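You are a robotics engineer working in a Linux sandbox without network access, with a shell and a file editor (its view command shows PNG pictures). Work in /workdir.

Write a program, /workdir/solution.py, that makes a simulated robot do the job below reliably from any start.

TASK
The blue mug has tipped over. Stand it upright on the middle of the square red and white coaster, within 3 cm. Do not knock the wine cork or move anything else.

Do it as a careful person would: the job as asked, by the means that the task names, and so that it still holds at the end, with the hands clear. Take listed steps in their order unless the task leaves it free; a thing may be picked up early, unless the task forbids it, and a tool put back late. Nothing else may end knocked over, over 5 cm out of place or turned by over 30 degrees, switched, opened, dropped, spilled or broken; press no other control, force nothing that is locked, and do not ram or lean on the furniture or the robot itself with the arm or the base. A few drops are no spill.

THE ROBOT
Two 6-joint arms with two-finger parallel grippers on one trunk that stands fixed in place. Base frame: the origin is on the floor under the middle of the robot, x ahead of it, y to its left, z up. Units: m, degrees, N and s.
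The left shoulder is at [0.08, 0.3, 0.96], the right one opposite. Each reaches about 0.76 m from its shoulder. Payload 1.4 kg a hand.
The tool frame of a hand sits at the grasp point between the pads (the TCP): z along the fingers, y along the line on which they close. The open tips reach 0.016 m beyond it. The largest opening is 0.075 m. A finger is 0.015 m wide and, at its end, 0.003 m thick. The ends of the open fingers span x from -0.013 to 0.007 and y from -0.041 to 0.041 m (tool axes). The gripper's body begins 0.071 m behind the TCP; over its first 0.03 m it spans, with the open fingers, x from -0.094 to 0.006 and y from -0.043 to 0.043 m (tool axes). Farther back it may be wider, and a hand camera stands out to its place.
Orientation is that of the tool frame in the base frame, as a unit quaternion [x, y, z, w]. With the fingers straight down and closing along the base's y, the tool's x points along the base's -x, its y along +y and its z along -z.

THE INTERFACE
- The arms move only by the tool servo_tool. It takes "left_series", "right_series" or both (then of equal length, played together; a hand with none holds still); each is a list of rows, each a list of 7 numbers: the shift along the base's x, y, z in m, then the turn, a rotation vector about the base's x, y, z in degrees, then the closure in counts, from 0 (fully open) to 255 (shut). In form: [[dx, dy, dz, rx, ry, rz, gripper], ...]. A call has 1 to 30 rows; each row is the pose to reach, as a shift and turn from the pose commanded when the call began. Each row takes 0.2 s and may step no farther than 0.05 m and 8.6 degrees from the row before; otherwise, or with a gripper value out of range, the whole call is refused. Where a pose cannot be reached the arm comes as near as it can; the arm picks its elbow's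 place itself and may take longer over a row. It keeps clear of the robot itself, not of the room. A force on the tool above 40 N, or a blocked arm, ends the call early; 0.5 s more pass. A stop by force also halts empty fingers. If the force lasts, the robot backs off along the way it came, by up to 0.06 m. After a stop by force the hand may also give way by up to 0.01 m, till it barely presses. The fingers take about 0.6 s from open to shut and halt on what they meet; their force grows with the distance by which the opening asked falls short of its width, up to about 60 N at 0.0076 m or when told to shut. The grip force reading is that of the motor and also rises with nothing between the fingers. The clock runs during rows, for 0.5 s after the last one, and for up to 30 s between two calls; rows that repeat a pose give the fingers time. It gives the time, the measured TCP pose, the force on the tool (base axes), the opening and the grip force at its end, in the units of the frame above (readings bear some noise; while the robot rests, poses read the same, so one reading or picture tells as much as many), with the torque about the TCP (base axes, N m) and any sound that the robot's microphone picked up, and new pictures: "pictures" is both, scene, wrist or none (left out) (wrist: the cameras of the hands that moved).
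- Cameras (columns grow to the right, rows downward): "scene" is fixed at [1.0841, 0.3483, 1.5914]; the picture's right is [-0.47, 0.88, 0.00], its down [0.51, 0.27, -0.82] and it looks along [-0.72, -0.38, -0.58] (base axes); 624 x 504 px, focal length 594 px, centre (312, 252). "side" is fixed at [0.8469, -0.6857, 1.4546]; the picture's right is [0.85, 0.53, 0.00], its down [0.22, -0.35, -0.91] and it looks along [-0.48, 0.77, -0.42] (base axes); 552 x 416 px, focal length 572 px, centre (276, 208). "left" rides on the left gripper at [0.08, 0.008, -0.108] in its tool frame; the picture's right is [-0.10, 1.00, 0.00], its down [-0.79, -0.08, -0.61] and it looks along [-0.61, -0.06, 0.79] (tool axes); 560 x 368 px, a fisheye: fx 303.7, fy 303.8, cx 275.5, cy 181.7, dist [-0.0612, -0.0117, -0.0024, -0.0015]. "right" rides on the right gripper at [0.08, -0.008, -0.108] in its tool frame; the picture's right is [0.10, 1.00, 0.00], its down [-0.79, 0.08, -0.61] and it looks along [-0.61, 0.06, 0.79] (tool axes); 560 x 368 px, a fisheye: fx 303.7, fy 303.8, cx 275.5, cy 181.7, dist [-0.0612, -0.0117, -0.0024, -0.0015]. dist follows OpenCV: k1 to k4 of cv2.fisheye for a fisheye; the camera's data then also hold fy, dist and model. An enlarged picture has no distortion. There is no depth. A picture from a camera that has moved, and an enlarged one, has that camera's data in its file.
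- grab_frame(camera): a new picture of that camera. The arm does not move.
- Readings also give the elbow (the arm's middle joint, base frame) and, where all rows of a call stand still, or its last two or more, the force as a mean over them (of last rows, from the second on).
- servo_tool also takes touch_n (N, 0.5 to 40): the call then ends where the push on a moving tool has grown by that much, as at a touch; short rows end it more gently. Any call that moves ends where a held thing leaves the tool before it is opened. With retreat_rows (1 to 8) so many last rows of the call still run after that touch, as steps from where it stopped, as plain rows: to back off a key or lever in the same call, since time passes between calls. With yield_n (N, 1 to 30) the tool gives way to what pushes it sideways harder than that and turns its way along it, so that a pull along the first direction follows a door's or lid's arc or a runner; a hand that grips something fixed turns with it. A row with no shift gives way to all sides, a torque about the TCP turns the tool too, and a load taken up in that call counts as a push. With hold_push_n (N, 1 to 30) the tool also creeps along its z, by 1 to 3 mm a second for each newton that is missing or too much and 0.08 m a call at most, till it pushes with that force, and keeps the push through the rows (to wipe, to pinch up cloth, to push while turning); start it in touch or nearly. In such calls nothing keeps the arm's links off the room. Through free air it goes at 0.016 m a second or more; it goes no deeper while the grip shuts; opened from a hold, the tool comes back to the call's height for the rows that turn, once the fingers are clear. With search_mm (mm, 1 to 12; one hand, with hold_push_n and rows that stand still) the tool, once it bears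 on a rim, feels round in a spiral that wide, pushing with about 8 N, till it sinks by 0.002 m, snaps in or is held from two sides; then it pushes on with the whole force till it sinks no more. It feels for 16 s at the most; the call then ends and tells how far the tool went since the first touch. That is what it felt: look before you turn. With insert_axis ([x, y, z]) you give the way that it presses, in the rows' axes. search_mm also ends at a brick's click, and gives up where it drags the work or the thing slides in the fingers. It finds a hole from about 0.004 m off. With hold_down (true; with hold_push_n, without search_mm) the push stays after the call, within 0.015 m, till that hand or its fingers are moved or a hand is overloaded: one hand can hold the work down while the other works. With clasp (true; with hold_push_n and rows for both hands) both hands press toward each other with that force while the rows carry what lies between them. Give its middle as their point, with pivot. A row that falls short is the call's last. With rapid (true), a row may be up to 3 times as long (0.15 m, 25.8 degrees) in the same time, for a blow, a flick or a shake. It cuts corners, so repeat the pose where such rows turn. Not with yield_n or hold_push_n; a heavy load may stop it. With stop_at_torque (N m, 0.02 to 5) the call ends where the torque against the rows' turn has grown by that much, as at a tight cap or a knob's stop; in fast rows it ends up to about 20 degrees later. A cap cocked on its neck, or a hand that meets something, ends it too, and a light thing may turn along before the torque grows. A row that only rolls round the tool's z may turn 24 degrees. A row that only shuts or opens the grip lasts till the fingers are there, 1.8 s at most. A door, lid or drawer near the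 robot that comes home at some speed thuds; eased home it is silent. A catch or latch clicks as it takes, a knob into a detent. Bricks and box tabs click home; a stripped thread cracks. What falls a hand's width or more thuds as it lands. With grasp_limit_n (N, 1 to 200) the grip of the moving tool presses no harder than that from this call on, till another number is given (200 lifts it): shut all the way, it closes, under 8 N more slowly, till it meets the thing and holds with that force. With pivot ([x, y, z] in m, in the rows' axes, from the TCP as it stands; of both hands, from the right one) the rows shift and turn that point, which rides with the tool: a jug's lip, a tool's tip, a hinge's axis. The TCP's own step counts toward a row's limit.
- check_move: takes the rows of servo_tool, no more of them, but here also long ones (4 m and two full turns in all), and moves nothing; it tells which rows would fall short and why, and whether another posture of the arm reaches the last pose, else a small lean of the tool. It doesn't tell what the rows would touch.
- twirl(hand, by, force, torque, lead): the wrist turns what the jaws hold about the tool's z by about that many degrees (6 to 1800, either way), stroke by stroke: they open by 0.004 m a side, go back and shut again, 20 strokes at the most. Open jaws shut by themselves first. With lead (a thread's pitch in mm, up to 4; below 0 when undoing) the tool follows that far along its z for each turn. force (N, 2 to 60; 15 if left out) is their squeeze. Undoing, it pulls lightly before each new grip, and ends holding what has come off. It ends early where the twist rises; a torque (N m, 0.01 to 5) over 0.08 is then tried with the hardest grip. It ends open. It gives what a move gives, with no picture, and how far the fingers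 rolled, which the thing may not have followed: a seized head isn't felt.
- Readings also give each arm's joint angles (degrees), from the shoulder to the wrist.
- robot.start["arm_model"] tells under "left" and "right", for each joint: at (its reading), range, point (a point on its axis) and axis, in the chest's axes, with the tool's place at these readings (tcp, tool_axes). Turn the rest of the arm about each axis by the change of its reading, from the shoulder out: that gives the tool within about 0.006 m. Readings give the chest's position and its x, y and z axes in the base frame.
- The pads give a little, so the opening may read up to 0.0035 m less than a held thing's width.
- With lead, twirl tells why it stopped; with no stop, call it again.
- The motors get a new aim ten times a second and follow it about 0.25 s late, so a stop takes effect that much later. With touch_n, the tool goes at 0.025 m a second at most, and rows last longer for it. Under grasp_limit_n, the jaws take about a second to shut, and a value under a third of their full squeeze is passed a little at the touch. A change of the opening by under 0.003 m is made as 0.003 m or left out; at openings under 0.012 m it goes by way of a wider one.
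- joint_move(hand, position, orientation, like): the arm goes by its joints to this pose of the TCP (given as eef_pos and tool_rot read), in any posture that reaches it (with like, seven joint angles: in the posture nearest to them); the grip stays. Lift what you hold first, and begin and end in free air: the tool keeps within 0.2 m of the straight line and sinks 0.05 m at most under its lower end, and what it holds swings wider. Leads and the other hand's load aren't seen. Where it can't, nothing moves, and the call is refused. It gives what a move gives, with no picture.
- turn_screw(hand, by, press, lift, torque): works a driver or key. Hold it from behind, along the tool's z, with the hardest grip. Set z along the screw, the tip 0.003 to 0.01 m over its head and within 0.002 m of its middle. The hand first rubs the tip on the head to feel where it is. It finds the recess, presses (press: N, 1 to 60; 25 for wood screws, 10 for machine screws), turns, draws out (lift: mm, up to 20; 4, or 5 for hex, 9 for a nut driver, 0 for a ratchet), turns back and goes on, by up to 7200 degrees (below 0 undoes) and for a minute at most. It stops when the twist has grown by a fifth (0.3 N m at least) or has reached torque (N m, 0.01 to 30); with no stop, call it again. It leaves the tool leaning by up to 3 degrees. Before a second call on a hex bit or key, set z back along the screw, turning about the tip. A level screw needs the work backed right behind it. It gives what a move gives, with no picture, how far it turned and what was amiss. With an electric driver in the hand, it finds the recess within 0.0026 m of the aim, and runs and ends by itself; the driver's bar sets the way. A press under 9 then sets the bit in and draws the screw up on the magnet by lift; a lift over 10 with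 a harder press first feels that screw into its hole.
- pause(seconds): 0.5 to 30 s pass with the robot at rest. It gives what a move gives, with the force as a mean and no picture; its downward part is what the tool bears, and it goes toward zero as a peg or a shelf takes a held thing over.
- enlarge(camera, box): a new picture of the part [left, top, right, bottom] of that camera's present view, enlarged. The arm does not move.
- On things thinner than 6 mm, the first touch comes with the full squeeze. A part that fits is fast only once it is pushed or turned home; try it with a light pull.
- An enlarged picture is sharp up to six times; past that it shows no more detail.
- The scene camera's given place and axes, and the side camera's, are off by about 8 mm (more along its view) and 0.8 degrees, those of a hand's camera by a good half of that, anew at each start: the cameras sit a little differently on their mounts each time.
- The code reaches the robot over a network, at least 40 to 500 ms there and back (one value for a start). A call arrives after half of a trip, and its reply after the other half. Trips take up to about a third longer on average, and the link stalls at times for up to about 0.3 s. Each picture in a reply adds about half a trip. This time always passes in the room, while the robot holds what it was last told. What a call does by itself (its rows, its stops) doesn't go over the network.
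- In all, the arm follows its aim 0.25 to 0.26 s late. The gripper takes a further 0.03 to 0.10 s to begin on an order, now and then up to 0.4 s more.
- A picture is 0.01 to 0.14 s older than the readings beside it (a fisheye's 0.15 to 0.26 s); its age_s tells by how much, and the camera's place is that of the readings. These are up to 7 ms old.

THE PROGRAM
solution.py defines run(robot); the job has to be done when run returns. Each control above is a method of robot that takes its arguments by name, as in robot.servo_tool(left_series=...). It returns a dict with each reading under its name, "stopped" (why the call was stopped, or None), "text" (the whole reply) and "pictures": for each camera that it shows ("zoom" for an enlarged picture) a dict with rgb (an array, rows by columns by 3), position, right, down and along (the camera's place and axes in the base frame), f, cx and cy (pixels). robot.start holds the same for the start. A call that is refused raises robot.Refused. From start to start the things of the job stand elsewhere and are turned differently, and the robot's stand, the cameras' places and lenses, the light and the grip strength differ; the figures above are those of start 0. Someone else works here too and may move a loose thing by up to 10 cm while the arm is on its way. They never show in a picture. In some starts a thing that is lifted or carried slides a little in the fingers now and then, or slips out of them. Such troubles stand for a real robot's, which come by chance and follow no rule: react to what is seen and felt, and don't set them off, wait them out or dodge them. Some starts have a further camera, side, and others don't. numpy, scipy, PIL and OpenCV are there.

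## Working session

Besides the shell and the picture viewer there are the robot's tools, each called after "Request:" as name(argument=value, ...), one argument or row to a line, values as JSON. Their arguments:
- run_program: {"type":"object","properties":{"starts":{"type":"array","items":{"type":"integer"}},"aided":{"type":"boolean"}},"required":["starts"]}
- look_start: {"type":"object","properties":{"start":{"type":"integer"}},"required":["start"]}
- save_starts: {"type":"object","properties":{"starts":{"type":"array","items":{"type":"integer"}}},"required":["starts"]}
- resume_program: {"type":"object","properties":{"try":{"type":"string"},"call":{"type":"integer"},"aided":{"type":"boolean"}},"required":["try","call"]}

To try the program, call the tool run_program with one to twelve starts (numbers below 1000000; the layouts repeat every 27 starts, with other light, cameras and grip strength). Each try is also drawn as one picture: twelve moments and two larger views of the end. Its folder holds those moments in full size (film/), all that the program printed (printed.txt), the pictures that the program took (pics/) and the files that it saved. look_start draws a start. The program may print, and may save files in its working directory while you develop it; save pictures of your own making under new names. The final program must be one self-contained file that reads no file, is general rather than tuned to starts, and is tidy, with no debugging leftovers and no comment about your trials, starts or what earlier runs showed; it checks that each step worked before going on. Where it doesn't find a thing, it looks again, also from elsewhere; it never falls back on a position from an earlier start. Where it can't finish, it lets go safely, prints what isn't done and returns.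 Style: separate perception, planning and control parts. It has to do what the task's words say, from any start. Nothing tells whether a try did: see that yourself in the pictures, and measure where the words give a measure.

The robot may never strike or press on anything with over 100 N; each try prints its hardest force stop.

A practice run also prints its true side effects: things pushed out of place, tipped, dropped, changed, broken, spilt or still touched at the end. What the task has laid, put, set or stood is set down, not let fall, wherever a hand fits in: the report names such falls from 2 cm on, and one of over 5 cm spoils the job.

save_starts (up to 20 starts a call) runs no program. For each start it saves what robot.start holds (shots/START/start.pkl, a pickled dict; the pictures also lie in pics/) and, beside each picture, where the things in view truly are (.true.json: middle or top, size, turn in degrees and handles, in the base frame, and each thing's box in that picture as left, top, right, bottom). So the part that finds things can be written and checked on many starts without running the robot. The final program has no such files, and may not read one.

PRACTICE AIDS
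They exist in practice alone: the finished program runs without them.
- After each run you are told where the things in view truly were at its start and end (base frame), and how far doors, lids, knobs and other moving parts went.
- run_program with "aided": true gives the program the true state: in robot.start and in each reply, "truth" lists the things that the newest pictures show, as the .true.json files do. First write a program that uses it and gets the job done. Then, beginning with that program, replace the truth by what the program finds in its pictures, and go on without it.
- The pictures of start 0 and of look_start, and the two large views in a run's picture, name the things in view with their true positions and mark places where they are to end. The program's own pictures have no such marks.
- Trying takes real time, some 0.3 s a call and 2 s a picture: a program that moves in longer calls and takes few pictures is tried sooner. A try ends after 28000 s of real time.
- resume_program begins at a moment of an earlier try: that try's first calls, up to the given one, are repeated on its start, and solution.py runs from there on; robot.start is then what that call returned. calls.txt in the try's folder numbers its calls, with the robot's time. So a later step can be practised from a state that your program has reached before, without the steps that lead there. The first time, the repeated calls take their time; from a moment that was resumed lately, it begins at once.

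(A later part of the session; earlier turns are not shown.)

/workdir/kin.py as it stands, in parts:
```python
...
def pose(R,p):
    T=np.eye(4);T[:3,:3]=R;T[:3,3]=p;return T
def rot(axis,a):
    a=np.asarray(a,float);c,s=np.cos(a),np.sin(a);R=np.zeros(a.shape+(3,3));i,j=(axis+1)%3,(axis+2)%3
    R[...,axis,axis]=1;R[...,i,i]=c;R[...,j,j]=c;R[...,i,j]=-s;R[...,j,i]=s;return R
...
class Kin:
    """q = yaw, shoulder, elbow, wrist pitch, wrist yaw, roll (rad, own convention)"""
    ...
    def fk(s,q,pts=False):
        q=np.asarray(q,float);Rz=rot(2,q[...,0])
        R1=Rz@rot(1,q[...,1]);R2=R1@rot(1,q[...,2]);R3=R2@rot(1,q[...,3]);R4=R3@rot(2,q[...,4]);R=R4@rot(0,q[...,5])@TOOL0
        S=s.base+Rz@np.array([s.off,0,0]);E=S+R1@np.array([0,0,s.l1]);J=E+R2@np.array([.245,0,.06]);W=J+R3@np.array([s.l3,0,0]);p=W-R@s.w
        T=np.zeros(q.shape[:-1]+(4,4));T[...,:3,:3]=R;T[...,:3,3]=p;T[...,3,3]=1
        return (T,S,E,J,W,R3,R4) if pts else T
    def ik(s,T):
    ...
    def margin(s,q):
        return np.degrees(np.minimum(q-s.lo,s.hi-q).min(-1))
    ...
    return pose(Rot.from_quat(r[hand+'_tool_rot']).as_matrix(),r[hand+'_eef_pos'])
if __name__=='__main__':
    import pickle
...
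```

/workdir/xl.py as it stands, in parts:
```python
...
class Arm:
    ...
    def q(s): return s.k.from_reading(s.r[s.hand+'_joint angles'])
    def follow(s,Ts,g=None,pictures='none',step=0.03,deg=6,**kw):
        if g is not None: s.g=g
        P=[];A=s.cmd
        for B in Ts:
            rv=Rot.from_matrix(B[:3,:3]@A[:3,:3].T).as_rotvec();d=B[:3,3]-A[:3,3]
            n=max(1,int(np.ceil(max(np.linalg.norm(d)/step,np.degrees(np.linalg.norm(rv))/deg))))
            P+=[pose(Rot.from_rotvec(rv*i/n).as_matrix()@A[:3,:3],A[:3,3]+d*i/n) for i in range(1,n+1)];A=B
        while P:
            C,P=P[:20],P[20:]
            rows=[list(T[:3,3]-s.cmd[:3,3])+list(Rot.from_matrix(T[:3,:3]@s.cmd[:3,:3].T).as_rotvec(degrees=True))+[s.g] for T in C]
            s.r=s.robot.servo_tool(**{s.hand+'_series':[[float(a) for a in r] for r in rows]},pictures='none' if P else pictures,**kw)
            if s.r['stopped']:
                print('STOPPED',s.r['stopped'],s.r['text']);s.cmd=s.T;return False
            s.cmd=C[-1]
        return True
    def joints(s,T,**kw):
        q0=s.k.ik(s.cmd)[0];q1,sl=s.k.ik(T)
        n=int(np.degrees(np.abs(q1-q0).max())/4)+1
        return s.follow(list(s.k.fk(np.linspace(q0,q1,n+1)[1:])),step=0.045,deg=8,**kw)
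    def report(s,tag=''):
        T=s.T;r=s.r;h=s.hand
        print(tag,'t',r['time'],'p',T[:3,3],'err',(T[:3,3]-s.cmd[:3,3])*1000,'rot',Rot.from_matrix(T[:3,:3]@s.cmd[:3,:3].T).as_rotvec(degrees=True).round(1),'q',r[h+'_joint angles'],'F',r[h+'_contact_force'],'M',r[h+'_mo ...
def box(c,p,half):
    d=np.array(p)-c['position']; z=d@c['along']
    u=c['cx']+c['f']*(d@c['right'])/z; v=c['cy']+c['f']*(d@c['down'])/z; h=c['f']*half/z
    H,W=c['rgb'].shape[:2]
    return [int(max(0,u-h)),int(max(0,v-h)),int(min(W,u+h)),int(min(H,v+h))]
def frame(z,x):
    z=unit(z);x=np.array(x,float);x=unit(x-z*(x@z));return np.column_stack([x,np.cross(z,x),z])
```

View /workdir/v/a.png

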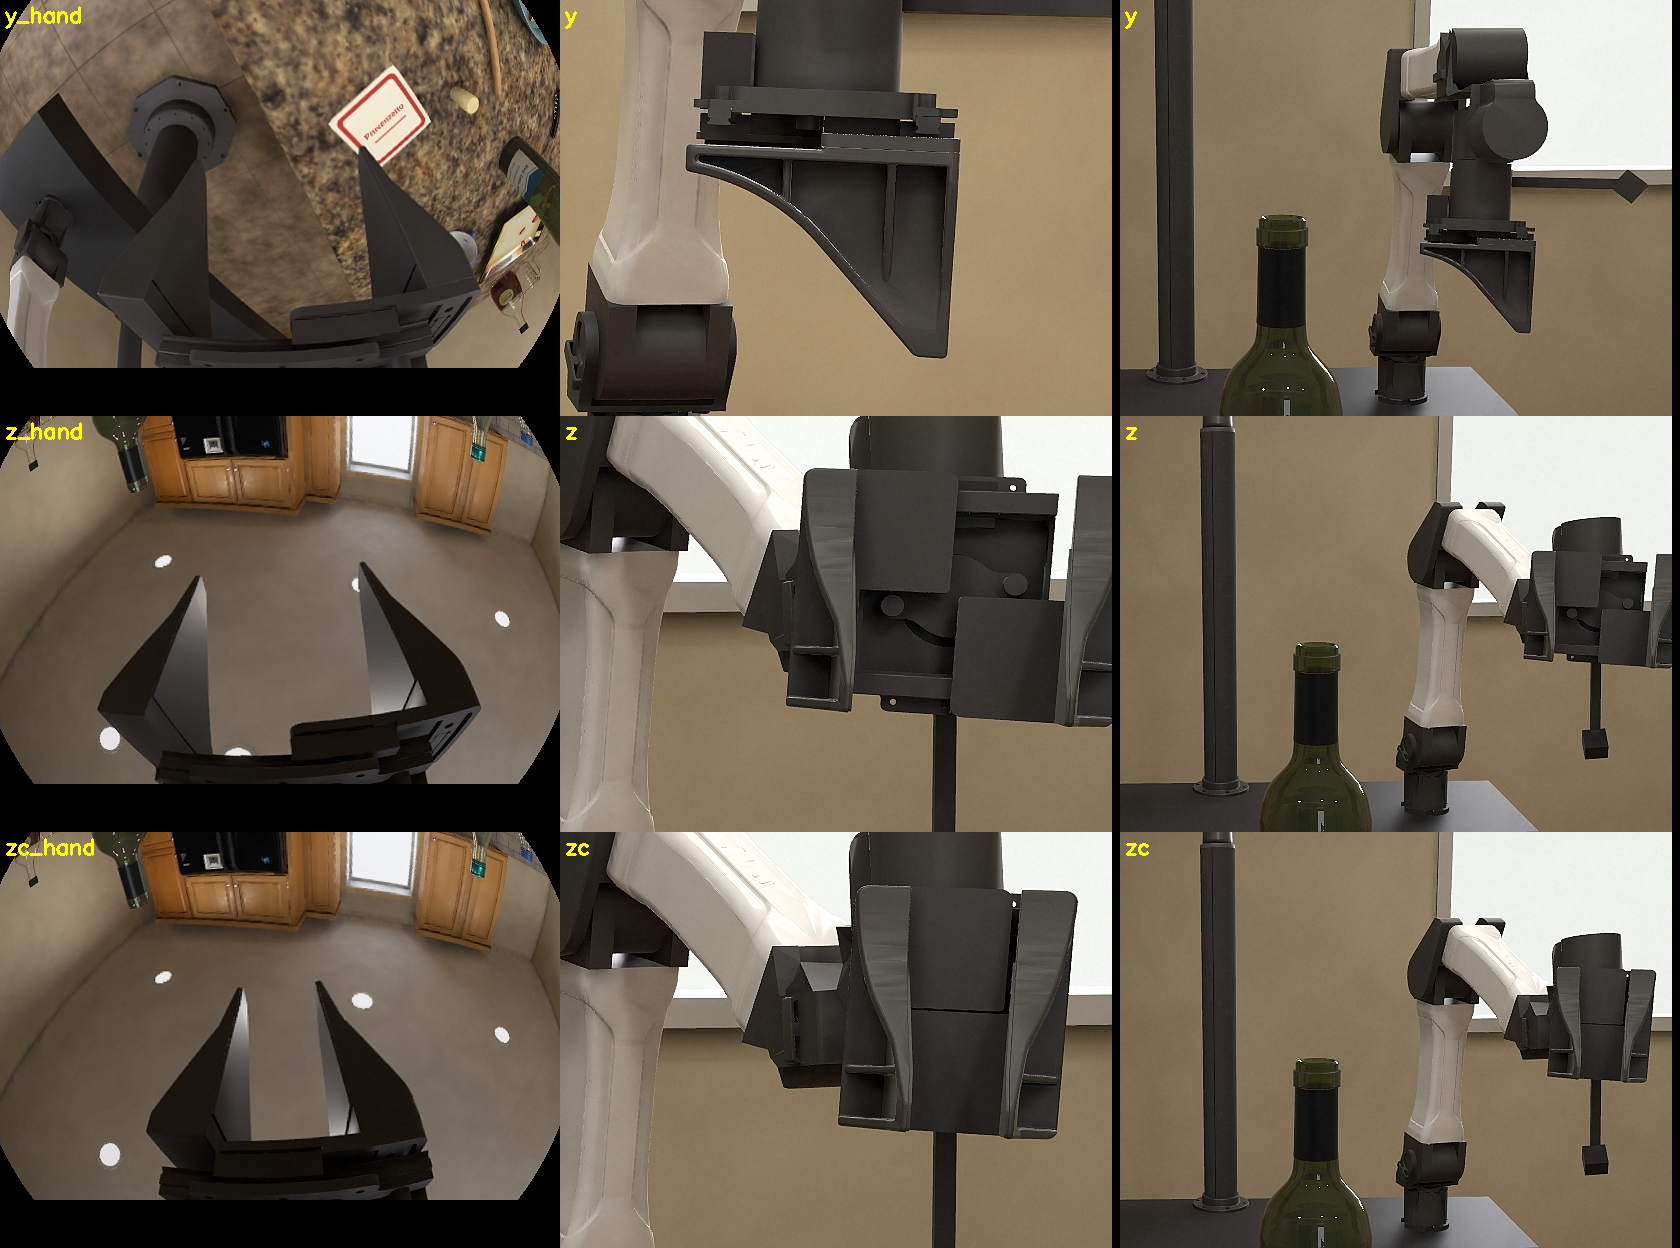

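```bash
cd /workdir; cat > feas.py <<'E'
import json,glob,sys
from xl import *
def truth(s):
    T={}
    for f in glob.glob(f'shots/{s}/pics/*.true.json'):
        for t in json.load(open(f))['things']: T[t['name']]=t
    return T
Rm,Hm=0.039,0.095
def mug_from_truth(t):
    """pose: origin bottom centre, z axis, x handle"""
    c=np.array(t['centre']);h=np.array(t['handles'][0]);yaw=np.radians(t['yaw'])
    if t['tilt']<20:
        x=np.array([np.cos(yaw),np.sin(yaw),0]);u=np.array([0,0,1.])
    else:
        e=np.array([np.cos(yaw),np.sin(yaw),0]);u=np.array([-e[1],e[0],0])
        if (h-c)@u<0:u=-u
        sn=(c[2]-h[2])/0.054
        x=e*np.sqrt(1-sn*sn)-np.array([0,0,sn])
    return pose(frame(u,x),c-0.019*x-u*Hm/2)
def grasp(phi,theta,sg,depth=0.025):
    """tool pose in the mug frame"""
    n=np.array([np.cos(phi),np.sin(phi),0]);z0=np.array([0,0,-1.]);y=sg*n;x0=np.cross(y,z0)
    z=z0*np.cos(theta)+x0*np.sin(theta);x=np.cross(y,z)
    # finger outline in (x,z)
    A=np.array([0.006,0.016]);B=np.array([-0.007,0.016]);ea=np.array([0,-1.]);eb=np.array([-np.sin(.7),-np.cos(.7)])
    M=np.array([[x@x0,z@x0],[x@z0,z@z0]])
    A,B,ea,eb=M@A,M@B,M@ea,M@eb
    rim=(A[1]+B[1])/2-depth
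    a=A[0]+ea[0]*(rim-A[1])/ea[1];b=B[0]+eb[0]*(rim-B[1])/eb[1]
    p=n*(Rm-0.004)+np.array([0,0,Hm])-x0*(a+b)/2-z0*rim
    return pose(np.column_stack([x,y,z]),p),abs(a-b)
HAND=np.array([[x,y,z,0.004] for x,z in((0.003,0.013),(-0.03,-0.016),(0.003,-0.03)) for y in(-.028,.028)]+
  [[x,y,z,0.008] for x in(-0.086,-0.044,-0.002) for y in(-.036,.036) for z in(-0.06,-0.078)]+
  [[-0.044,0,z,0.032] for z in(-0.1,-0.13,-0.165,-0.185)]+[[-0.08,0,-0.1,0.018],[0.095,0,-0.125,0.018],[0.04,0,-0.125,0.008]])
def spheres(k,q):
    T,S,E,J,W,R3,R4=k.fk(q,True)
    P=[T[...,None,:3,3]+HAND[:,:3]@np.swapaxes(T[...,:3,:3],-1,-2)]
    P.append(np.stack([W+R3[...,2]*0.055,J,(J+W)/2+R3[...,2]*0.03,E+(J-E)*.75,E+(J-E)*.5,E+(J-E)*.25,E],-2))
    return np.concatenate(P,-2),np.r_[HAND[:,3],0.04,0.045,0.04,0.035,0.04,0.04,0.05]
def clear(k,q,obs):
    P,r=spheres(k,q);out=[(P[...,2]-r-0.9).min(-1)]
    for (x,y,R,top) in obs:
        dr=np.hypot(P[...,0]-x,P[...,1]-y)-R;dz=P[...,2]-top
        out.append((np.where((dr>0)|(dz>0),np.hypot(np.maximum(dr,0),np.maximum(dz,0)),np.maximum(dr,dz))-r).min(-1))
    return np.stack(out,-1)
def obstacles(T):
    o=np.array(T['wooden board']['centre'][:2])-[0.57,-0.37]
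    c=T['wine cork']['centre']
    return [(0.754+o[0],0.07+o[1],0.038,1.11),(0.754+o[0],0.07+o[1],0.016,1.2),(c[0],c[1],0.011,0.938),(0.562+o[0],-0.31+o[1],0.04,0.98)]
if __name__=='__main__':
  for hand in('left','right'):
    k=Kin(hand)
    for s in range(27):
        T=truth(s);M=mug_from_truth(T['mug']);obs=obstacles(T);co=np.array(T['coaster']['centre'])
        up=M[:3,:3].T@[0,0,1];p0=np.arctan2(up[1],up[0]);best=[]
        for dphi in range(-180,180,15):
            phi=p0+np.radians(dphi)
            if abs((phi+np.pi)%(2*np.pi)-np.pi)<np.radians(50):continue
            for th in (0,10,20,30,40,50):
                for sg in(1,-1):
                    G,ch=grasp(phi,np.radians(th),sg);A=M@G;B=A.copy();B[:3,3]+=M[:3,2]*0.05
                    q,sl=k.ik(np.stack([A,B]));c=clear(k,q,obs).min(0);m=k.margin(q).min()
                    if sl.min()<0.005 or m<4 or c.min()<0.008:continue
                    ys=np.radians(np.arange(0,360,10));P=np.stack([pose(rot(2,y),co)@G for y in ys])
                    q2,sl2=k.ik(P);c2=clear(k,q2,obs).min(-1);m2=k.margin(q2)
                    sc=np.minimum(np.minimum(sl2*1000,m2*2),c2*1000);i=sc.argmax()
                    best.append((min(sl.min()*1000,m*2,c.min()*1000,sc[i]),dphi,th,sg,(sl*1000).round(),m.round(),(c*1000).round(),np.degrees(q[0]).round(),np.degrees(q2[i]).round(),sc[i].round()))
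        best.sort(key=lambda b:-b[0]);print(hand,s,M[:2,3],co[:2],len(best))
        for b in best[:2]:print('    ',round(b[0]),*b[1:])
E
python3 feas.py
```

```text
left 0 [ 0.5945 -0.1377] [0.473 0.121] 2
     16 0 30 1 [81. 93.] 28.0 [ 29.  16.  38.  92. 212.] [-25.  56. -11. -45. -43.  90.] [-13.  27. -10.  69. -30. -98.] 38.0
     10 15 30 1 [66. 77.] 32.0 [ 29.  10.  32.  98. 212.] [-24.  55. -18. -27. -44.  84.] [-13.  30. -15.  74. -30. -92.] 29.0
left 1 [ 0.5945 -0.0877] [0.506 0.151] 2
     16 0 30 1 [100. 107.] 28.0 [ 29.  16.  38. 212. 212.] [-20.  53.  -4. -49. -48.  90.] [  -9.   29.  -14.   67.  -29. -105.] 26.0
     10 15 30 1 [84. 91.] 31.0 [ 29.  10.  32. 214. 212.] [-19.  51. -10. -30. -49.  86.] [ -9.  32. -18.  71. -30. -99.] 33.0
left 2 [ 0.5945 -0.0877] [0.476 0.375] 2
     16 0 30 1 [100. 107.] 28.0 [ 29.  16.  38. 177. 212.] [-20.  53.  -4. -49. -48.  90.] [ 21.  23.  -4.  70. -30. -93.] 36.0
     10 15 30 1 [84. 91.] 31.0 [ 29.  10.  32. 178. 212.] [-19.  51. -10. -30. -49.  86.] [ 21.  21.  -1.  66. -30. -99.] 38.0
left 3 [ 0.5945 -0.1377] [0.462 0.35 ] 2
     16 0 30 1 [81. 93.] 28.0 [ 29.  16.  38. 337. 212.] [-25.  56. -11. -45. -43.  90.] [ 18.  18.   3.  66. -30. -96.] 43.0
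     10 15 30 1 [66. 77.] 32.0 [ 29.  10.  32. 340. 212.] [-24.  55. -18. -27. -44.  84.] [ 19.  20.  -0.  70. -30. -90.] 35.0
left 4 [ 0.5445 -0.1377] [0.5  0.08] 2
     10 15 30 1 [111. 124.] 33.0 [ 29.  10.  32.  36. 212.] [-27.  46.   0. -36. -42.  84.] [-17.  39. -29.  76. -30. -97.] 23.0
     -13 -15 0 -1 [35. 43.] 4.0 [ 28.  12.  34.  46. 204.] [-19.  67. -34. -33. -79. -75.] [-27.  44. -49.  94.   0. 124.] -13.0
left 5 [ 0.5445 -0.1377] [0.418 0.226] 3
     16 0 30 1 [126. 140.] 28.0 [ 29.  16.  38. 229. 212.] [-27.  48.   5. -54. -41.  90.] [  1.  10.  12.  66. -30. -93.] 44.0
     10 15 30 1 [111. 124.] 33.0 [ 29.  10.  32. 235. 212.] [-27.  46.   0. -36. -42.  84.] [-25.  24.  -5.  68.  30.  97.] 40.0
left 6 [ 0.6445 -0.1377] [0.512 0.06 ] 2
     16 0 30 1 [35. 46.] 28.0 [ 29.  16.  38.  37. 212.] [-23.  68. -34. -34. -45.  90.] [ -20.   41.  -31.   73.  -29. -105.] 25.0
     10 15 30 1 [20. 30.] 32.0 [ 29.  10.  32.  49. 212.] [-22.  69. -44. -14. -46.  85.] [-19.  44. -37.  79. -30. -99.] 18.0
left 7 [ 0.5945 -0.1377] [0.523 0.229] 2
     16 0 30 1 [81. 93.] 28.0 [ 29.  16.  38.  82. 212.] [-25.  56. -11. -45. -43.  90.] [   0.   29.  -13.   66.  -29. -105.] 25.0
     10 15 30 1 [66. 77.] 32.0 [ 29.  10.  32.  85. 212.] [-24.  55. -18. -27. -44.  84.] [  1.  32. -17.  71. -30. -99.] 34.0
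left 8 [ 0.5945 -0.1377] [0.51  0.175] 2
     16 0 30 1 [81. 93.] 28.0 [ 29.  16.  38. 107. 212.] [-25.  56. -11. -45. -43.  90.] [  -6.   30.  -15.   69.  -30. -101.] 34.0
     10 15 30 1 [66. 77.] 32.0 [ 29.  10.  32. 125. 212.] [-24.  55. -18. -27. -44.  84.] [ -6.  33. -19.  74. -30. -95.] 29.0
left 9 [ 0.5945 -0.0877] [0.546 0.323] 2
     16 0 30 1 [100. 107.] 28.0 [ 29.  16.  38. 184. 212.] [-20.  53.  -4. -49. -48.  90.] [  11.   34.  -21.   70.  -29. -104.] 28.0
     10 15 30 1 [84. 91.] 31.0 [ 29.  10.  32. 195. 212.] [-19.  51. -10. -30. -49.  86.] [ 12.  37. -26.  75. -30. -98.] 26.0
left 10 [ 0.5445 -0.1877] [ 0.541 -0.007] 3
     -1 15 30 1 [ 87. 104.] 34.0 [ 29.  10.  32. 172. 212.] [-32.  51.  -9. -33. -37.  83.] [ -26.   57.  -61.   80.  -27. -118.] -1.0
     -5 0 30 1 [101. 119.] 28.0 [ 29.  16.  38. 170. 212.] [-32.  53.  -3. -49. -36.  90.] [ -26.   65.  -76.   90.  -28. -112.] -5.0
left 11 [ 0.5342 -0.1304] [ 0.538 -0.011] 2
     -2 15 30 1 [114. 123.] 32.0 [ 29.   9.  31. 119. 213.] [-26.  45.   1. -36. -46.  85.] [ -27.   56.  -60.   79.  -27. -119.] -2.0
     -4 0 30 1 [129. 140.] 28.0 [ 29.  16.  38. 113. 213.] [-26.  48.   7. -54. -45.  90.] [ -26.   65.  -76.   90.  -28. -113.] -4.0
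left 12 [ 0.6445 -0.0877] [0.506 0.069] 2
     16 0 30 1 [52. 59.] 28.0 [ 29.  16.  38.  78. 212.] [-18.  63. -24. -39. -50.  90.] [ -19.   38.  -27.   72.  -29. -104.] 27.0
     10 15 30 1 [37. 42.] 30.0 [ 29.  10.  32.  90. 212.] [-18.  63. -33. -18. -51.  86.] [-18.  41. -33.  77. -30. -98.] 21.0
left 13 [ 0.5945 -0.1377] [0.619 0.064] 2
     -20 0 30 1 [81. 93.] 28.0 [ 29.  16.  38. 107. 212.] [-25.  56. -11. -45. -43.  90.] [ -18.   66.  -76.   83.  -25. -125.] -20.0
     -26 15 30 1 [66. 77.] 32.0 [ 29.  10.  32. 112. 212.] [-24.  55. -18. -27. -44.  84.] [ -19.   66.  -76.   81.  -23. -131.] -26.0
left 14 [ 0.5445 -0.1377] [0.439 0.07 ] 2
     16 0 30 1 [126. 140.] 28.0 [ 29.  16.  38.  33. 212.] [-27.  48.   5. -54. -41.  90.] [-21.  27. -10.  70. -30. -95.] 35.0
     10 15 30 1 [111. 124.] 33.0 [ 29.  10.  32.  45. 212.] [-27.  46.   0. -36. -42.  84.] [ -21.   24.   -6.   66.  -30. -101.] 33.0
left 15 [ 0.5945 -0.1377] [0.458 0.062] 2
     16 0 30 1 [81. 93.] 28.0 [ 29.  16.  38.  61. 212.] [-25.  56. -11. -45. -43.  90.] [-21.  32. -18.  73. -30. -95.] 30.0
     10 15 30 1 [66. 77.] 32.0 [ 29.  10.  32.  65. 212.] [-24.  55. -18. -27. -44.  84.] [ -21.   29.  -13.   68.  -29. -102.] 33.0
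left 16 [ 0.5945 -0.1377] [0.474 0.376] 2
     16 0 30 1 [81. 93.] 28.0 [ 29.  16.  38. 202. 212.] [-25.  56. -11. -45. -43.  90.] [ 22.  23.  -4.  70. -30. -92.] 36.0
     10 15 30 1 [66. 77.] 32.0 [ 29.  10.  32. 206. 212.] [-24.  55. -18. -27. -44.  84.] [ 21.  20.  -0.  66. -30. -99.] 39.0
left 17 [ 0.5945 -0.1377] [0.486 0.069] 1
     10 15 30 1 [66. 77.] 32.0 [ 29.  10.  32.  33. 212.] [-24.  55. -18. -27. -44.  84.] [-19.  36. -24.  73. -30. -99.] 29.0
left 18 [ 0.5945 -0.0877] [0.536 0.123] 2
     16 0 30 1 [100. 107.] 28.0 [ 29.  16.  38. 178. 212.] [-20.  53.  -4. -49. -48.  90.] [ -12.   38.  -27.   70.  -29. -108.] 19.0
     10 15 30 1 [84. 91.] 31.0 [ 29.  10.  32. 184. 212.] [-19.  51. -10. -30. -49.  86.] [ -12.   41.  -32.   75.  -29. -102.] 26.0
left 19 [ 0.5945 -0.1877] [0.468 0.1  ] 2
     16 0 30 1 [58. 74.] 28.0 [ 29.  16.  38.  51. 212.] [-30.  61. -21. -40. -38.  90.] [ -16.   27.  -10.   67.  -29. -102.] 33.0
     10 15 30 1 [44. 59.] 34.0 [ 29.  10.  32.  74. 212.] [-29.  61. -29. -23. -39.  83.] [-16.  30. -14.  72. -30. -95.] 33.0
left 20 [ 0.5945 -0.1877] [0.564 0.029] 2
     -3 0 30 1 [58. 74.] 28.0 [ 29.  16.  38.  71. 212.] [-30.  61. -21. -40. -38.  90.] [ -22.   58.  -62.   80.  -27. -119.] -3.0
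     -5 15 30 1 [44. 59.] 34.0 [ 29.  10.  32.  70. 212.] [-29.  61. -29. -23. -39.  83.] [ -22.   65.  -76.   90.  -28. -113.] -5.0
left 21 [ 0.5945 -0.1877] [0.5  0.09] 2
     16 0 30 1 [58. 74.] 28.0 [ 29.  16.  38.  99. 212.] [-30.  61. -21. -40. -38.  90.] [ -17.   35.  -23.   72.  -29. -102.] 33.0
     10 15 30 1 [44. 59.] 34.0 [ 29.  10.  32. 115. 212.] [-29.  61. -29. -23. -39.  83.] [-16.  38. -28.  77. -30. -95.] 22.0
left 22 [ 0.5945 -0.0877] [0.45  0.139] 2
     16 0 30 1 [100. 107.] 28.0 [ 29.  16.  38.  42. 212.] [-20.  53.  -4. -49. -48.  90.] [-11.  22.  -2.  68. -30. -96.] 41.0
     10 15 30 1 [84. 91.] 31.0 [ 29.  10.  32.  55. 212.] [-19.  51. -10. -30. -49.  86.] [-11.  24.  -6.  72. -30. -90.] 32.0
left 23 [ 0.6445 -0.1377] [0.538 0.097] 2
     15 0 30 1 [35. 46.] 28.0 [ 29.  16.  38.  34. 212.] [-23.  68. -34. -34. -45.  90.] [-14.  47. -42.  81. -30. -99.] 15.0
     10 15 30 1 [20. 30.] 32.0 [ 29.  10.  32.  34. 212.] [-22.  69. -44. -14. -46.  85.] [ -15.   43.  -35.   75.  -29. -106.] 25.0
left 24 [ 0.5945 -0.1877] [0.526 0.146] 2
     16 0 30 1 [58. 74.] 28.0 [ 29.  16.  38.  76. 212.] [-30.  61. -21. -40. -38.  90.] [ -10.   35.  -22.   69.  -29. -105.] 25.0
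     10 15 30 1 [44. 59.] 34.0 [ 29.  10.  32.  76. 212.] [-29.  61. -29. -23. -39.  83.] [ -9.  38. -26.  74. -30. -99.] 27.0
left 25 [ 0.5945 -0.1377] [0.482 0.105] 2
     16 0 30 1 [81. 93.] 28.0 [ 29.  16.  38.  40. 212.] [-25.  56. -11. -45. -43.  90.] [ -15.   30.  -15.   69.  -30. -100.] 36.0
     10 15 30 1 [66. 77.] 32.0 [ 29.  10.  32.  67. 212.] [-24.  55. -18. -27. -44.  84.] [-15.  33. -19.  74. -30. -94.] 28.0
left 26 [ 0.5945 -0.1377] [0.486 0.22 ] 2
     16 0 30 1 [81. 93.] 28.0 [ 29.  16.  38. 159. 212.] [-25.  56. -11. -45. -43.  90.] [  0.  25.  -7.  70. -30. -94.] 36.0
     10 15 30 1 [66. 77.] 32.0 [ 29.  10.  32. 164. 212.] [-24.  55. -18. -27. -44.  84.] [  -0.   23.   -3.   66.  -30. -100.] 35.0
right 0 [ 0.5945 -0.1377] [0.473 0.121] 0
right 1 [ 0.5945 -0.0877] [0.506 0.151] 0
right 2 [ 0.5945 -0.0877] [0.476 0.375] 0
right 3 [ 0.5945 -0.1377] [0.462 0.35 ] 0
right 4 [ 0.5445 -0.1377] [0.5  0.08] 0
right 5 [ 0.5445 -0.1377] [0.418 0.226] 0
right 6 [ 0.6445 -0.1377] [0.512 0.06 ] 0
right 7 [ 0.5945 -0.1377] [0.523 0.229] 0
right 8 [ 0.5945 -0.1377] [0.51  0.175] 0
right 9 [ 0.5945 -0.0877] [0.546 0.323] 0
right 10 [ 0.5445 -0.1877] [ 0.541 -0.007] 0
right 11 [ 0.5342 -0.1304] [ 0.538 -0.011] 0
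right 12 [ 0.6445 -0.0877] [0.506 0.069] 0
right 13 [ 0.5945 -0.1377] [0.619 0.064] 0
right 14 [ 0.5445 -0.1377] [0.439 0.07 ] 0
right 15 [ 0.5945 -0.1377] [0.458 0.062] 0
right 16 [ 0.5945 -0.1377] [0.474 0.376] 0
right 17 [ 0.5945 -0.1377] [0.486 0.069] 0
right 18 [ 0.5945 -0.0877] [0.536 0.123] 0
right 19 [ 0.5945 -0.1877] [0.468 0.1  ] 0
right 20 [ 0.5945 -0.1877] [0.564 0.029] 0
right 21 [ 0.5945 -0.1877] [0.5  0.09] 0
right 22 [ 0.5945 -0.0877] [0.45  0.139] 0
right 23 [ 0.6445 -0.1377] [0.538 0.097] 0
right 24 [ 0.5945 -0.1877] [0.526 0.146] 0
right 25 [ 0.5945 -0.1377] [0.482 0.105] 0
right 26 [ 0.5945 -0.1377] [0.486 0.22 ] 0
```

```bash
cd /workdir; sed -i 's/z=z0\*np.cos(theta)+x0\*np.sin(theta)/z=z0*np.cos(theta)-x0*np.sin(theta)/' feas.py; sed -i "s/for hand in('left','right'):/for hand in('left',):/; s/best\[:2\]/best[:3]/; s/for th in (0,10,20,30,40,50)/for th in (0,10,20,30,40,45,50,60)/" feas.py; python3 feas.py
```

```text
left 0 [ 0.5945 -0.1377] [0.473 0.121] 22
     29 0 40 -1 [77. 86.] 28.0 [ 29.  54.  76.  63. 202.] [-21.  57. -13. -44. -37. -90.] [-24.  12.   7.  34. -14.  17.] 67.0
     29 0 45 -1 [86. 96.] 28.0 [ 29.  61.  83.  74. 202.] [-22.  55.  -9. -46. -31. -90.] [-23.   9.  13.  25. -16.  17.] 67.0
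     29 0 50 -1 [ 93. 104.] 28.0 [ 29.  67.  89.  86. 202.] [-24.  54.  -6. -48. -24. -90.] [-33.  12.  12.  19.  20. -18.] 66.0
left 1 [ 0.5945 -0.0877] [0.506 0.151] 23
     29 0 40 -1 [93. 98.] 28.0 [ 29.  54.  76. 182. 202.] [-16.  54.  -6. -48. -42. -90.] [-22.  17.   1.  32.  -3.   3.] 67.0
     29 0 50 -1 [111. 117.] 28.0 [ 29.  67.  89. 206. 202.] [-18.  51.   0. -51. -30. -90.] [-22.  11.  14.  15.  -3.   3.] 66.0
     29 0 30 -1 [71. 74.] 28.0 [ 29.  41.  63. 163. 202.] [-14.  59. -16. -43. -54. -90.] [-22.  25. -15.  50.  -2.   4.] 68.0
left 2 [ 0.5945 -0.0877] [0.476 0.375] 23
     29 0 40 -1 [93. 98.] 28.0 [ 29.  54.  76. 151. 202.] [-16.  54.  -6. -48. -42. -90.] [ 4.  8. 11. 31.  6. -7.] 67.0
     29 0 50 -1 [111. 117.] 28.0 [ 29.  67.  89. 177. 202.] [-18.  51.   0. -51. -30. -90.] [ 3.  3. 23. 14.  8. -7.] 66.0
     29 0 30 -1 [71. 74.] 28.0 [ 29.  41.  63. 130. 202.] [-14.  59. -16. -43. -54. -90.] [ 7. 13.  1. 46. -7. 12.] 68.0
left 3 [ 0.5945 -0.1377] [0.462 0.35 ] 22
     29 0 40 -1 [77. 86.] 28.0 [ 29.  54.  76. 307. 202.] [-21.  57. -13. -44. -37. -90.] [ -0.   5.  15.  31.   9. -11.] 67.0
     29 0 45 -1 [86. 96.] 28.0 [ 29.  61.  83. 318. 202.] [-22.  55.  -9. -46. -31. -90.] [ 10.   0.  22.  29. -25.  28.] 67.0
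     29 0 50 -1 [ 93. 104.] 28.0 [ 29.  67.  89. 328. 202.] [-24.  54.  -6. -48. -24. -90.] [ 11.  -2.  27.  22. -28.  26.] 66.0
left 4 [ 0.5445 -0.1377] [0.5  0.08] 26
     29 15 60 -1 [127. 141.] 23.0 [ 29.  58.  80.  42. 202.] [-28.  42.   6. -34. -10. -95.] [-35.  17.  13.   2.  21. -13.] 41.0
     27 30 60 -1 [ 96. 110.] 18.0 [ 27.  42.  64.  82. 202.] [ -28.   42.   -5.  -11.  -13. -100.] [-34.  16.  15.   0.  15.  -9.] 41.0
     26 15 50 -1 [122. 134.] 23.0 [ 26.  49.  71.  34. 202.] [-26.  43.   4. -35. -23. -95.] [-30.  16.   8.  16.  -1.   1.] 66.0
left 5 [ 0.5445 -0.1377] [0.418 0.226] 30
     29 0 40 -1 [124. 134.] 28.0 [ 29.  54.  76. 202. 202.] [-23.  49.   5. -53. -35. -90.] [-20.  -4.  24.  31.   8. -10.] 67.0
     29 0 45 -1 [132. 144.] 28.0 [ 29.  61.  83. 210. 202.] [-25.  47.   8. -55. -28. -90.] [-20.  -7.  29.  23.  10. -10.] 67.0
     29 0 50 -1 [138. 151.] 28.0 [ 29.  67.  89. 219. 202.] [-26.  46.  10. -56. -22. -90.] [ -1.  -3.  25.  42. -44.  55.] 66.0
left 6 [ 0.6445 -0.1377] [0.512 0.06 ] 9
     29 0 50 -1 [47. 56.] 28.0 [ 29.  67.  89.  34. 202.] [-22.  64. -27. -37. -26. -90.] [-26.  20.   1.  23. -23.  21.] 66.0
     29 0 60 -1 [55. 66.] 28.0 [ 29.  76.  98.  59. 202.] [-24.  62. -23. -39. -14. -90.] [-40.  39. -25.  38.  51. -46.] 41.0
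     29 15 60 -1 [37. 48.] 24.0 [ 29.  58.  80.  70. 202.] [-24.  62. -32. -16. -15. -94.] [-37.  22.   7.   4.  22. -13.] 41.0
left 7 [ 0.5945 -0.1377] [0.523 0.229] 22
     29 0 40 -1 [77. 86.] 28.0 [ 29.  54.  76.  55. 202.] [-21.  57. -13. -44. -37. -90.] [-18.  27. -15.  45.  25. -34.] 67.0
     29 0 45 -1 [86. 96.] 28.0 [ 29.  61.  83.  69. 202.] [-22.  55.  -9. -46. -31. -90.] [-19.  24.  -8.  37.  28. -33.] 67.0
     29 0 50 -1 [ 93. 104.] 28.0 [ 29.  67.  89.  83. 202.] [-24.  54.  -6. -48. -24. -90.] [-20.  22.  -2.  29.  32. -31.] 66.0
left 8 [ 0.5945 -0.1377] [0.51  0.175] 22
     29 0 40 -1 [77. 86.] 28.0 [ 29.  54.  76.  89. 202.] [-21.  57. -13. -44. -37. -90.] [-13.  18.  -2.  43. -26.  36.] 67.0
     29 0 45 -1 [86. 96.] 28.0 [ 29.  61.  83.  90. 202.] [-22.  55.  -9. -46. -31. -90.] [-18.  13.   9.  24.  -6.   6.] 67.0
     29 0 50 -1 [ 93. 104.] 28.0 [ 29.  67.  89.  93. 202.] [-24.  54.  -6. -48. -24. -90.] [-18.  10.  15.  15.  -6.   5.] 66.0
left 9 [ 0.5945 -0.0877] [0.546 0.323] 23
     29 0 40 -1 [93. 98.] 28.0 [ 29.  54.  76. 160. 202.] [-16.  54.  -6. -48. -42. -90.] [-2. 22. -6. 34.  4. -5.] 67.0
     29 0 50 -1 [111. 117.] 28.0 [ 29.  67.  89. 171. 202.] [-18.  51.   0. -51. -30. -90.] [-0. 15. 10. 16. -5.  4.] 66.0
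     29 0 30 -1 [71. 74.] 28.0 [ 29.  41.  63. 157. 202.] [-14.  59. -16. -43. -54. -90.] [  0.  28. -19.  52.  -8.  15.] 63.0
left 10 [ 0.5445 -0.1877] [ 0.541 -0.007] 25
     29 0 45 -1 [109. 125.] 28.0 [ 29.  61.  83. 151. 202.] [-30.  51.  -0. -51. -23. -90.] [-34.  37. -26.  35.  -9.   9.] 49.0
     29 0 50 -1 [114. 132.] 28.0 [ 29.  67.  89. 164. 202.] [-31.  50.   2. -52. -17. -90.] [-34.  33. -17.  24.  -9.   8.] 66.0
     29 0 60 -1 [118. 138.] 28.0 [ 29.  76.  98. 191. 202.] [-34.  49.   3. -52.  -4. -90.] [-38.  32.  -7.   6.  10.  -6.] 41.0
left 11 [ 0.5342 -0.1304] [ 0.538 -0.011] 27
     29 0 45 -1 [134. 142.] 28.0 [ 29.  60.  82.  94. 206.] [-23.  47.   8. -55. -33. -90.] [-35.  37. -26.  35.  -8.   8.] 49.0
     29 0 50 -1 [141. 150.] 28.0 [ 29.  66.  88. 106. 206.] [-25.  46.  11. -56. -26. -90.] [-35.  33. -17.  24.  -9.   8.] 66.0
     29 0 40 -1 [125. 132.] 28.0 [ 29.  54.  76.  84. 207.] [-22.  48.   5. -53. -39. -90.] [-35.  42. -37.  46.  -7.   9.] 30.0
left 12 [ 0.6445 -0.0877] [0.506 0.069] 13
     29 0 60 -1 [73. 81.] 28.0 [ 29.  76.  98.  92. 202.] [-19.  58. -14. -44. -19. -90.] [-39.  25.   1.  12.  36. -24.] 41.0
     29 0 45 -1 [55. 59.] 28.0 [ 29.  61.  83.  59. 202.] [-16.  62. -23. -39. -37. -90.] [-30.  21.  -1.  26.  -4.   4.] 67.0
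     29 0 50 -1 [63. 68.] 28.0 [ 29.  67.  89.  68. 202.] [-17.  60. -19. -41. -31. -90.] [-23.  20.   1.  28. -32.  31.] 66.0
left 13 [ 0.5945 -0.1377] [0.619 0.064] 22
     29 0 50 -1 [ 93. 104.] 28.0 [ 29.  67.  89. 102. 202.] [-24.  54.  -6. -48. -24. -90.] [-24.  43. -34.  31.  -9.   8.] 35.0
     29 0 60 -1 [100. 113.] 28.0 [ 29.  76.  98. 130. 202.] [-26.  53.  -4. -49. -12. -90.] [-26.  39. -18.  10.  -0.   0.] 41.0
     29 15 60 -1 [82. 95.] 23.0 [ 29.  58.  80. 134. 202.] [-26.  50. -11. -27. -13. -95.] [-21.  39. -19.  14. -26.  17.] 41.0
left 14 [ 0.5445 -0.1377] [0.439 0.07 ] 24
     29 0 50 -1 [138. 151.] 28.0 [ 29.  67.  89.  34. 202.] [-26.  46.  10. -56. -22. -90.] [-33.   5.  21.  15. -10.   9.] 66.0
     29 0 60 -1 [144. 160.] 28.0 [ 29.  76.  98.  57. 202.] [-29.  45.  12. -57.  -9. -90.] [-39.   5.  29.  -3.  11.  -6.] 41.0
     29 15 60 -1 [127. 141.] 23.0 [ 29.  58.  80.  66. 202.] [-28.  42.   6. -34. -10. -95.] [-44.  13.  18.   8.  36. -25.] 41.0
left 15 [ 0.5945 -0.1377] [0.458 0.062] 20
     29 0 40 -1 [77. 86.] 28.0 [ 29.  54.  76.  38. 202.] [-21.  57. -13. -44. -37. -90.] [-37.  17.   0.  33.   7.  -8.] 67.0
     29 0 45 -1 [86. 96.] 28.0 [ 29.  61.  83.  50. 202.] [-22.  55.  -9. -46. -31. -90.] [-37.  14.   7.  24.   7.  -8.] 67.0
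     29 0 50 -1 [ 93. 104.] 28.0 [ 29.  67.  89.  61. 202.] [-24.  54.  -6. -48. -24. -90.] [-30.  10.  15.  18. -20.  18.] 66.0
left 16 [ 0.5945 -0.1377] [0.474 0.376] 22
     29 0 40 -1 [77. 86.] 28.0 [ 29.  54.  76. 172. 202.] [-21.  57. -13. -44. -37. -90.] [  2.  10.   9.  33.  13. -17.] 67.0
     29 0 45 -1 [86. 96.] 28.0 [ 29.  61.  83. 183. 202.] [-22.  55.  -9. -46. -31. -90.] [  9.   3.  20.  23. -11.  11.] 67.0
     29 0 50 -1 [ 93. 104.] 28.0 [ 29.  67.  89. 194. 202.] [-24.  54.  -6. -48. -24. -90.] [ -1.   8.  16.  21.  26. -24.] 66.0
left 17 [ 0.5945 -0.1377] [0.486 0.069] 18
     29 15 60 -1 [82. 95.] 23.0 [ 29.  58.  80.  37. 202.] [-26.  50. -11. -27. -13. -95.] [-38.  17.  14.   2.  23. -14.] 41.0
     27 30 60 -1 [52. 64.] 19.0 [ 27.  42.  64.  80. 202.] [-25.  53. -24.  -2. -15. -99.] [-29.  11.  21.  -1. -15.   9.] 41.0
     26 15 50 -1 [76. 87.] 24.0 [ 26.  49.  71.  34. 202.] [-23.  52. -13. -27. -25. -94.] [-37.  19.   3.  21.  19. -17.] 66.0
left 18 [ 0.5945 -0.0877] [0.536 0.123] 23
     29 0 40 -1 [93. 98.] 28.0 [ 29.  54.  76. 150. 202.] [-16.  54.  -6. -48. -42. -90.] [-22.  25. -10.  36.  -9.  11.] 67.0
     29 0 50 -1 [111. 117.] 28.0 [ 29.  67.  89. 167. 202.] [-18.  51.   0. -51. -30. -90.] [-29.  27.  -8.  26.  25. -23.] 66.0
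     29 0 30 -1 [71. 74.] 28.0 [ 29.  41.  63. 137. 202.] [-14.  59. -16. -43. -54. -90.] [-22.  34. -28.  57. -12.  22.] 45.0
left 19 [ 0.5945 -0.1877] [0.468 0.1  ] 17
     29 0 60 -1 [76. 94.] 28.0 [ 29.  76.  98.  47. 202.] [-31.  57. -13. -44.  -7. -90.] [-29.   5.  29.  -3.  -7.   4.] 41.0
     29 0 40 -1 [57. 71.] 28.0 [ 29.  54.  76.  37. 202.] [-26.  62. -22. -40. -32. -90.] [-33.  16.   1.  34.  11. -13.] 67.0
     29 0 45 -1 [65. 79.] 28.0 [ 29.  61.  83.  35. 202.] [-27.  60. -18. -42. -26. -90.] [-31.  11.  11.  23.   4.  -4.] 67.0
left 20 [ 0.5945 -0.1877] [0.564 0.029] 17
     29 0 60 -1 [76. 94.] 28.0 [ 29.  76.  98.  94. 202.] [-31.  57. -13. -44.  -7. -90.] [-31.  30.  -4.   5.  -5.   3.] 41.0
     29 0 45 -1 [65. 79.] 28.0 [ 29.  61.  83.  77. 202.] [-27.  60. -18. -42. -26. -90.] [-29.  37. -27.  36. -12.  12.] 47.0
     29 0 50 -1 [71. 86.] 28.0 [ 29.  67.  89.  84. 202.] [-28.  58. -15. -43. -20. -90.] [-29.  34. -18.  25. -13.  11.] 66.0
left 21 [ 0.5945 -0.1877] [0.5  0.09] 17
     29 0 60 -1 [76. 94.] 28.0 [ 29.  76.  98. 102. 202.] [-31.  57. -13. -44.  -7. -90.] [-31.  13.  19.  -2.   4.  -2.] 41.0
     29 0 40 -1 [57. 71.] 28.0 [ 29.  54.  76.  77. 202.] [-26.  62. -22. -40. -32. -90.] [-30.  22.  -6.  34.   2.  -3.] 67.0
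     29 0 45 -1 [65. 79.] 28.0 [ 29.  61.  83.  80. 202.] [-27.  60. -18. -42. -26. -90.] [-28.  17.   3.  25.  -6.   6.] 67.0
left 22 [ 0.5945 -0.0877] [0.45  0.139] 20
     29 0 50 -1 [111. 117.] 28.0 [ 29.  67.  89.  36. 202.] [-18.  51.   0. -51. -30. -90.] [-34.   9.  15.  23.  28. -26.] 66.0
     29 0 60 -1 [120. 129.] 28.0 [ 29.  76.  98.  61. 202.] [-21.  49.   4. -53. -17. -90.] [-27.  -1.  35.  -4.   1.  -1.] 41.0
     29 15 60 -1 [102. 110.] 25.0 [ 29.  58.  80.  73. 202.] [-21.  46.  -3. -30. -18. -93.] [-34.   5.  28.   2.  28. -18.] 41.0
left 23 [ 0.6445 -0.1377] [0.538 0.097] 10
     29 0 60 -1 [55. 66.] 28.0 [ 29.  76.  98.  31. 202.] [-24.  62. -23. -39. -14. -90.] [-27.  19.  11.  -0.   1.  -0.] 41.0
     29 15 60 -1 [37. 48.] 24.0 [ 29.  58.  80.  31. 202.] [-24.  62. -32. -16. -15. -94.] [-34.  29.  -5.  14.  36. -25.] 41.0
     27 0 50 -1 [47. 56.] 28.0 [ 29.  67.  89.  27. 202.] [-22.  64. -27. -37. -26. -90.] [-31.  27.  -8.  23.  18. -16.] 66.0
left 24 [ 0.5945 -0.1877] [0.526 0.146] 16
     29 0 60 -1 [76. 94.] 28.0 [ 29.  76.  98.  88. 202.] [-31.  57. -13. -44.  -7. -90.] [-21.  13.  20.  -2.  -4.   3.] 41.0
     29 0 40 -1 [57. 71.] 28.0 [ 29.  54.  76.  53. 202.] [-26.  62. -22. -40. -32. -90.] [-25.  25. -11.  37.  12. -14.] 67.0
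     29 0 45 -1 [65. 79.] 28.0 [ 29.  61.  83.  67. 202.] [-27.  60. -18. -42. -26. -90.] [-22.  18.   2.  25.  -3.   3.] 67.0
left 25 [ 0.5945 -0.1377] [0.482 0.105] 22
     29 0 40 -1 [77. 86.] 28.0 [ 29.  54.  76.  32. 202.] [-21.  57. -13. -44. -37. -90.] [-30.  16.   1.  32.   2.  -2.] 67.0
     29 0 60 -1 [100. 113.] 28.0 [ 29.  76.  98.  33. 202.] [-26.  53.  -4. -49. -12. -90.] [-35.  13.  19.   2.  24. -15.] 41.0
     29 0 30 -1 [56. 64.] 28.0 [ 29.  41.  63.  38. 202.] [-19.  62. -22. -40. -49. -90.] [-29.  24. -14.  50.   2.  -3.] 68.0
left 26 [ 0.5945 -0.1377] [0.486 0.22 ] 22
     29 0 40 -1 [77. 86.] 28.0 [ 29.  54.  76. 129. 202.] [-21.  57. -13. -44. -37. -90.] [-19.  13.   5.  34.  14. -17.] 67.0
     29 0 45 -1 [86. 96.] 28.0 [ 29.  61.  83. 140. 202.] [-22.  55.  -9. -46. -31. -90.] [-13.   5.  17.  23. -10.  10.] 67.0
     29 0 50 -1 [ 93. 104.] 28.0 [ 29.  67.  89. 152. 202.] [-24.  54.  -6. -48. -24. -90.] [-24.  26. -10.  50.  45. -57.] 66.0
```

```bash
cd /workdir; cat > solution.py <<'E'
import sys; sys.path.insert(0,'/workdir')
from xl import *
from feas import grasp,mug_from_truth
from scipy.spatial.transform import Slerp
TH=45;DEPTH=0.022
def tr(r,n): return next((t for t in r['truth'] if t['name']==n),None)
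def run(robot):
    a=Arm(robot,'left');log=[]
    def snap(name,zoom=True):
        a.follow([a.cmd]*2,pictures='both');a.report(name);print('    ',tr(a.r,'mug'))
        log.append((name,a.r,a.r['pictures']['left']))
        if zoom:
            for c in('scene','side'):
                z=robot.enlarge(camera=c,box=box(robot.start['pictures'][c],a.T[:3,3],0.11));log.append((name,a.r,z['pictures']['zoom']))
    def settle(T):
        E=a.T;C=a.cmd.copy();C[:3,3]+=T[:3,3]-E[:3,3];C[:3,:3]=T[:3,:3]@E[:3,:3].T@C[:3,:3];a.follow([C,C])
    def rel(T0,T1):
        C=a.cmd.copy();C[:3,3]+=T1[:3,3]-T0[:3,3];C[:3,:3]=T1[:3,:3]@T0[:3,:3].T@C[:3,:3];return C
    M=mug_from_truth(tr(a.r,'mug'));co=np.array(tr(a.r,'coaster')['centre'])
    up=M[:3,:3].T@[0,0,1];G,ch=grasp(np.arctan2(up[1],up[0]),np.radians(TH),-1,DEPTH);print('chord',ch)
    T=a.T.copy();T[2,3]+=0.14;a.follow([T])
    A=M@G;B=A.copy();B[:3,3]+=M[:3,2]*0.06;C=B.copy();C[2,3]+=0.1
    a.joints(C,g=90);snap('above')
    M=mug_from_truth(tr(a.r,'mug'));A=M@G;B=A.copy();B[:3,3]+=M[:3,2]*0.06
    a.follow([B],step=0.015);settle(B);snap('pre')
    a.follow([rel(B,A)],step=0.008);snap('in')
    a.follow([a.cmd]*4,g=255,grasp_limit_n=15);snap('soft')
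    a.follow([a.cmd]*3,g=255,grasp_limit_n=200);snap('hard')
    L=A.copy();L[2,3]+=0.03;a.follow([rel(A,L)],step=0.008);snap('lift')
    co=np.array(tr(a.r,'coaster')['centre'])
    az=np.arctan2(co[1]-0.3,co[0]-0.06);z=G[:3,2];yaw=az-np.arctan2(z[1],z[0])
    P=pose(rot(2,yaw),co)
    sl=Slerp([0,1],Rot.from_matrix([M[:3,:3],P[:3,:3]]));c0=(M@[0,0,0.0475,1])[:3];Ts=[]
    for f in np.linspace(0,1,25)[1:]:
        R=sl(f).as_matrix();u=R[:,2];c=c0+(co-c0)*f;c[2]=0.93+0.0475*abs(u[2])+0.039*np.sqrt(max(0,1-u[2]**2))
        Ts.append(pose(R,c-u*0.0475)@G)
    print(np.degrees(a.k.ik(np.array(Ts))[0][::3]).round())
    Cs=[rel(L,T) for T in Ts]
    a.follow(Cs[:12]);snap('half');a.follow(Cs[12:]);snap('over')
    for i in range(5):
        D=a.cmd.copy();D[2,3]-=0.008;a.follow([D],step=0.004);a.report('down');print('    ',tr(a.r,'mug'))
    snap('down')
    a.follow([a.cmd]*4,g=130);snap('open')
    D=a.cmd.copy();D[2,3]+=0.08;a.follow([D],step=0.01);snap('up')
    pickle.dump(log,open('log.pkl','wb'))
E
```

```text
(no output)
```

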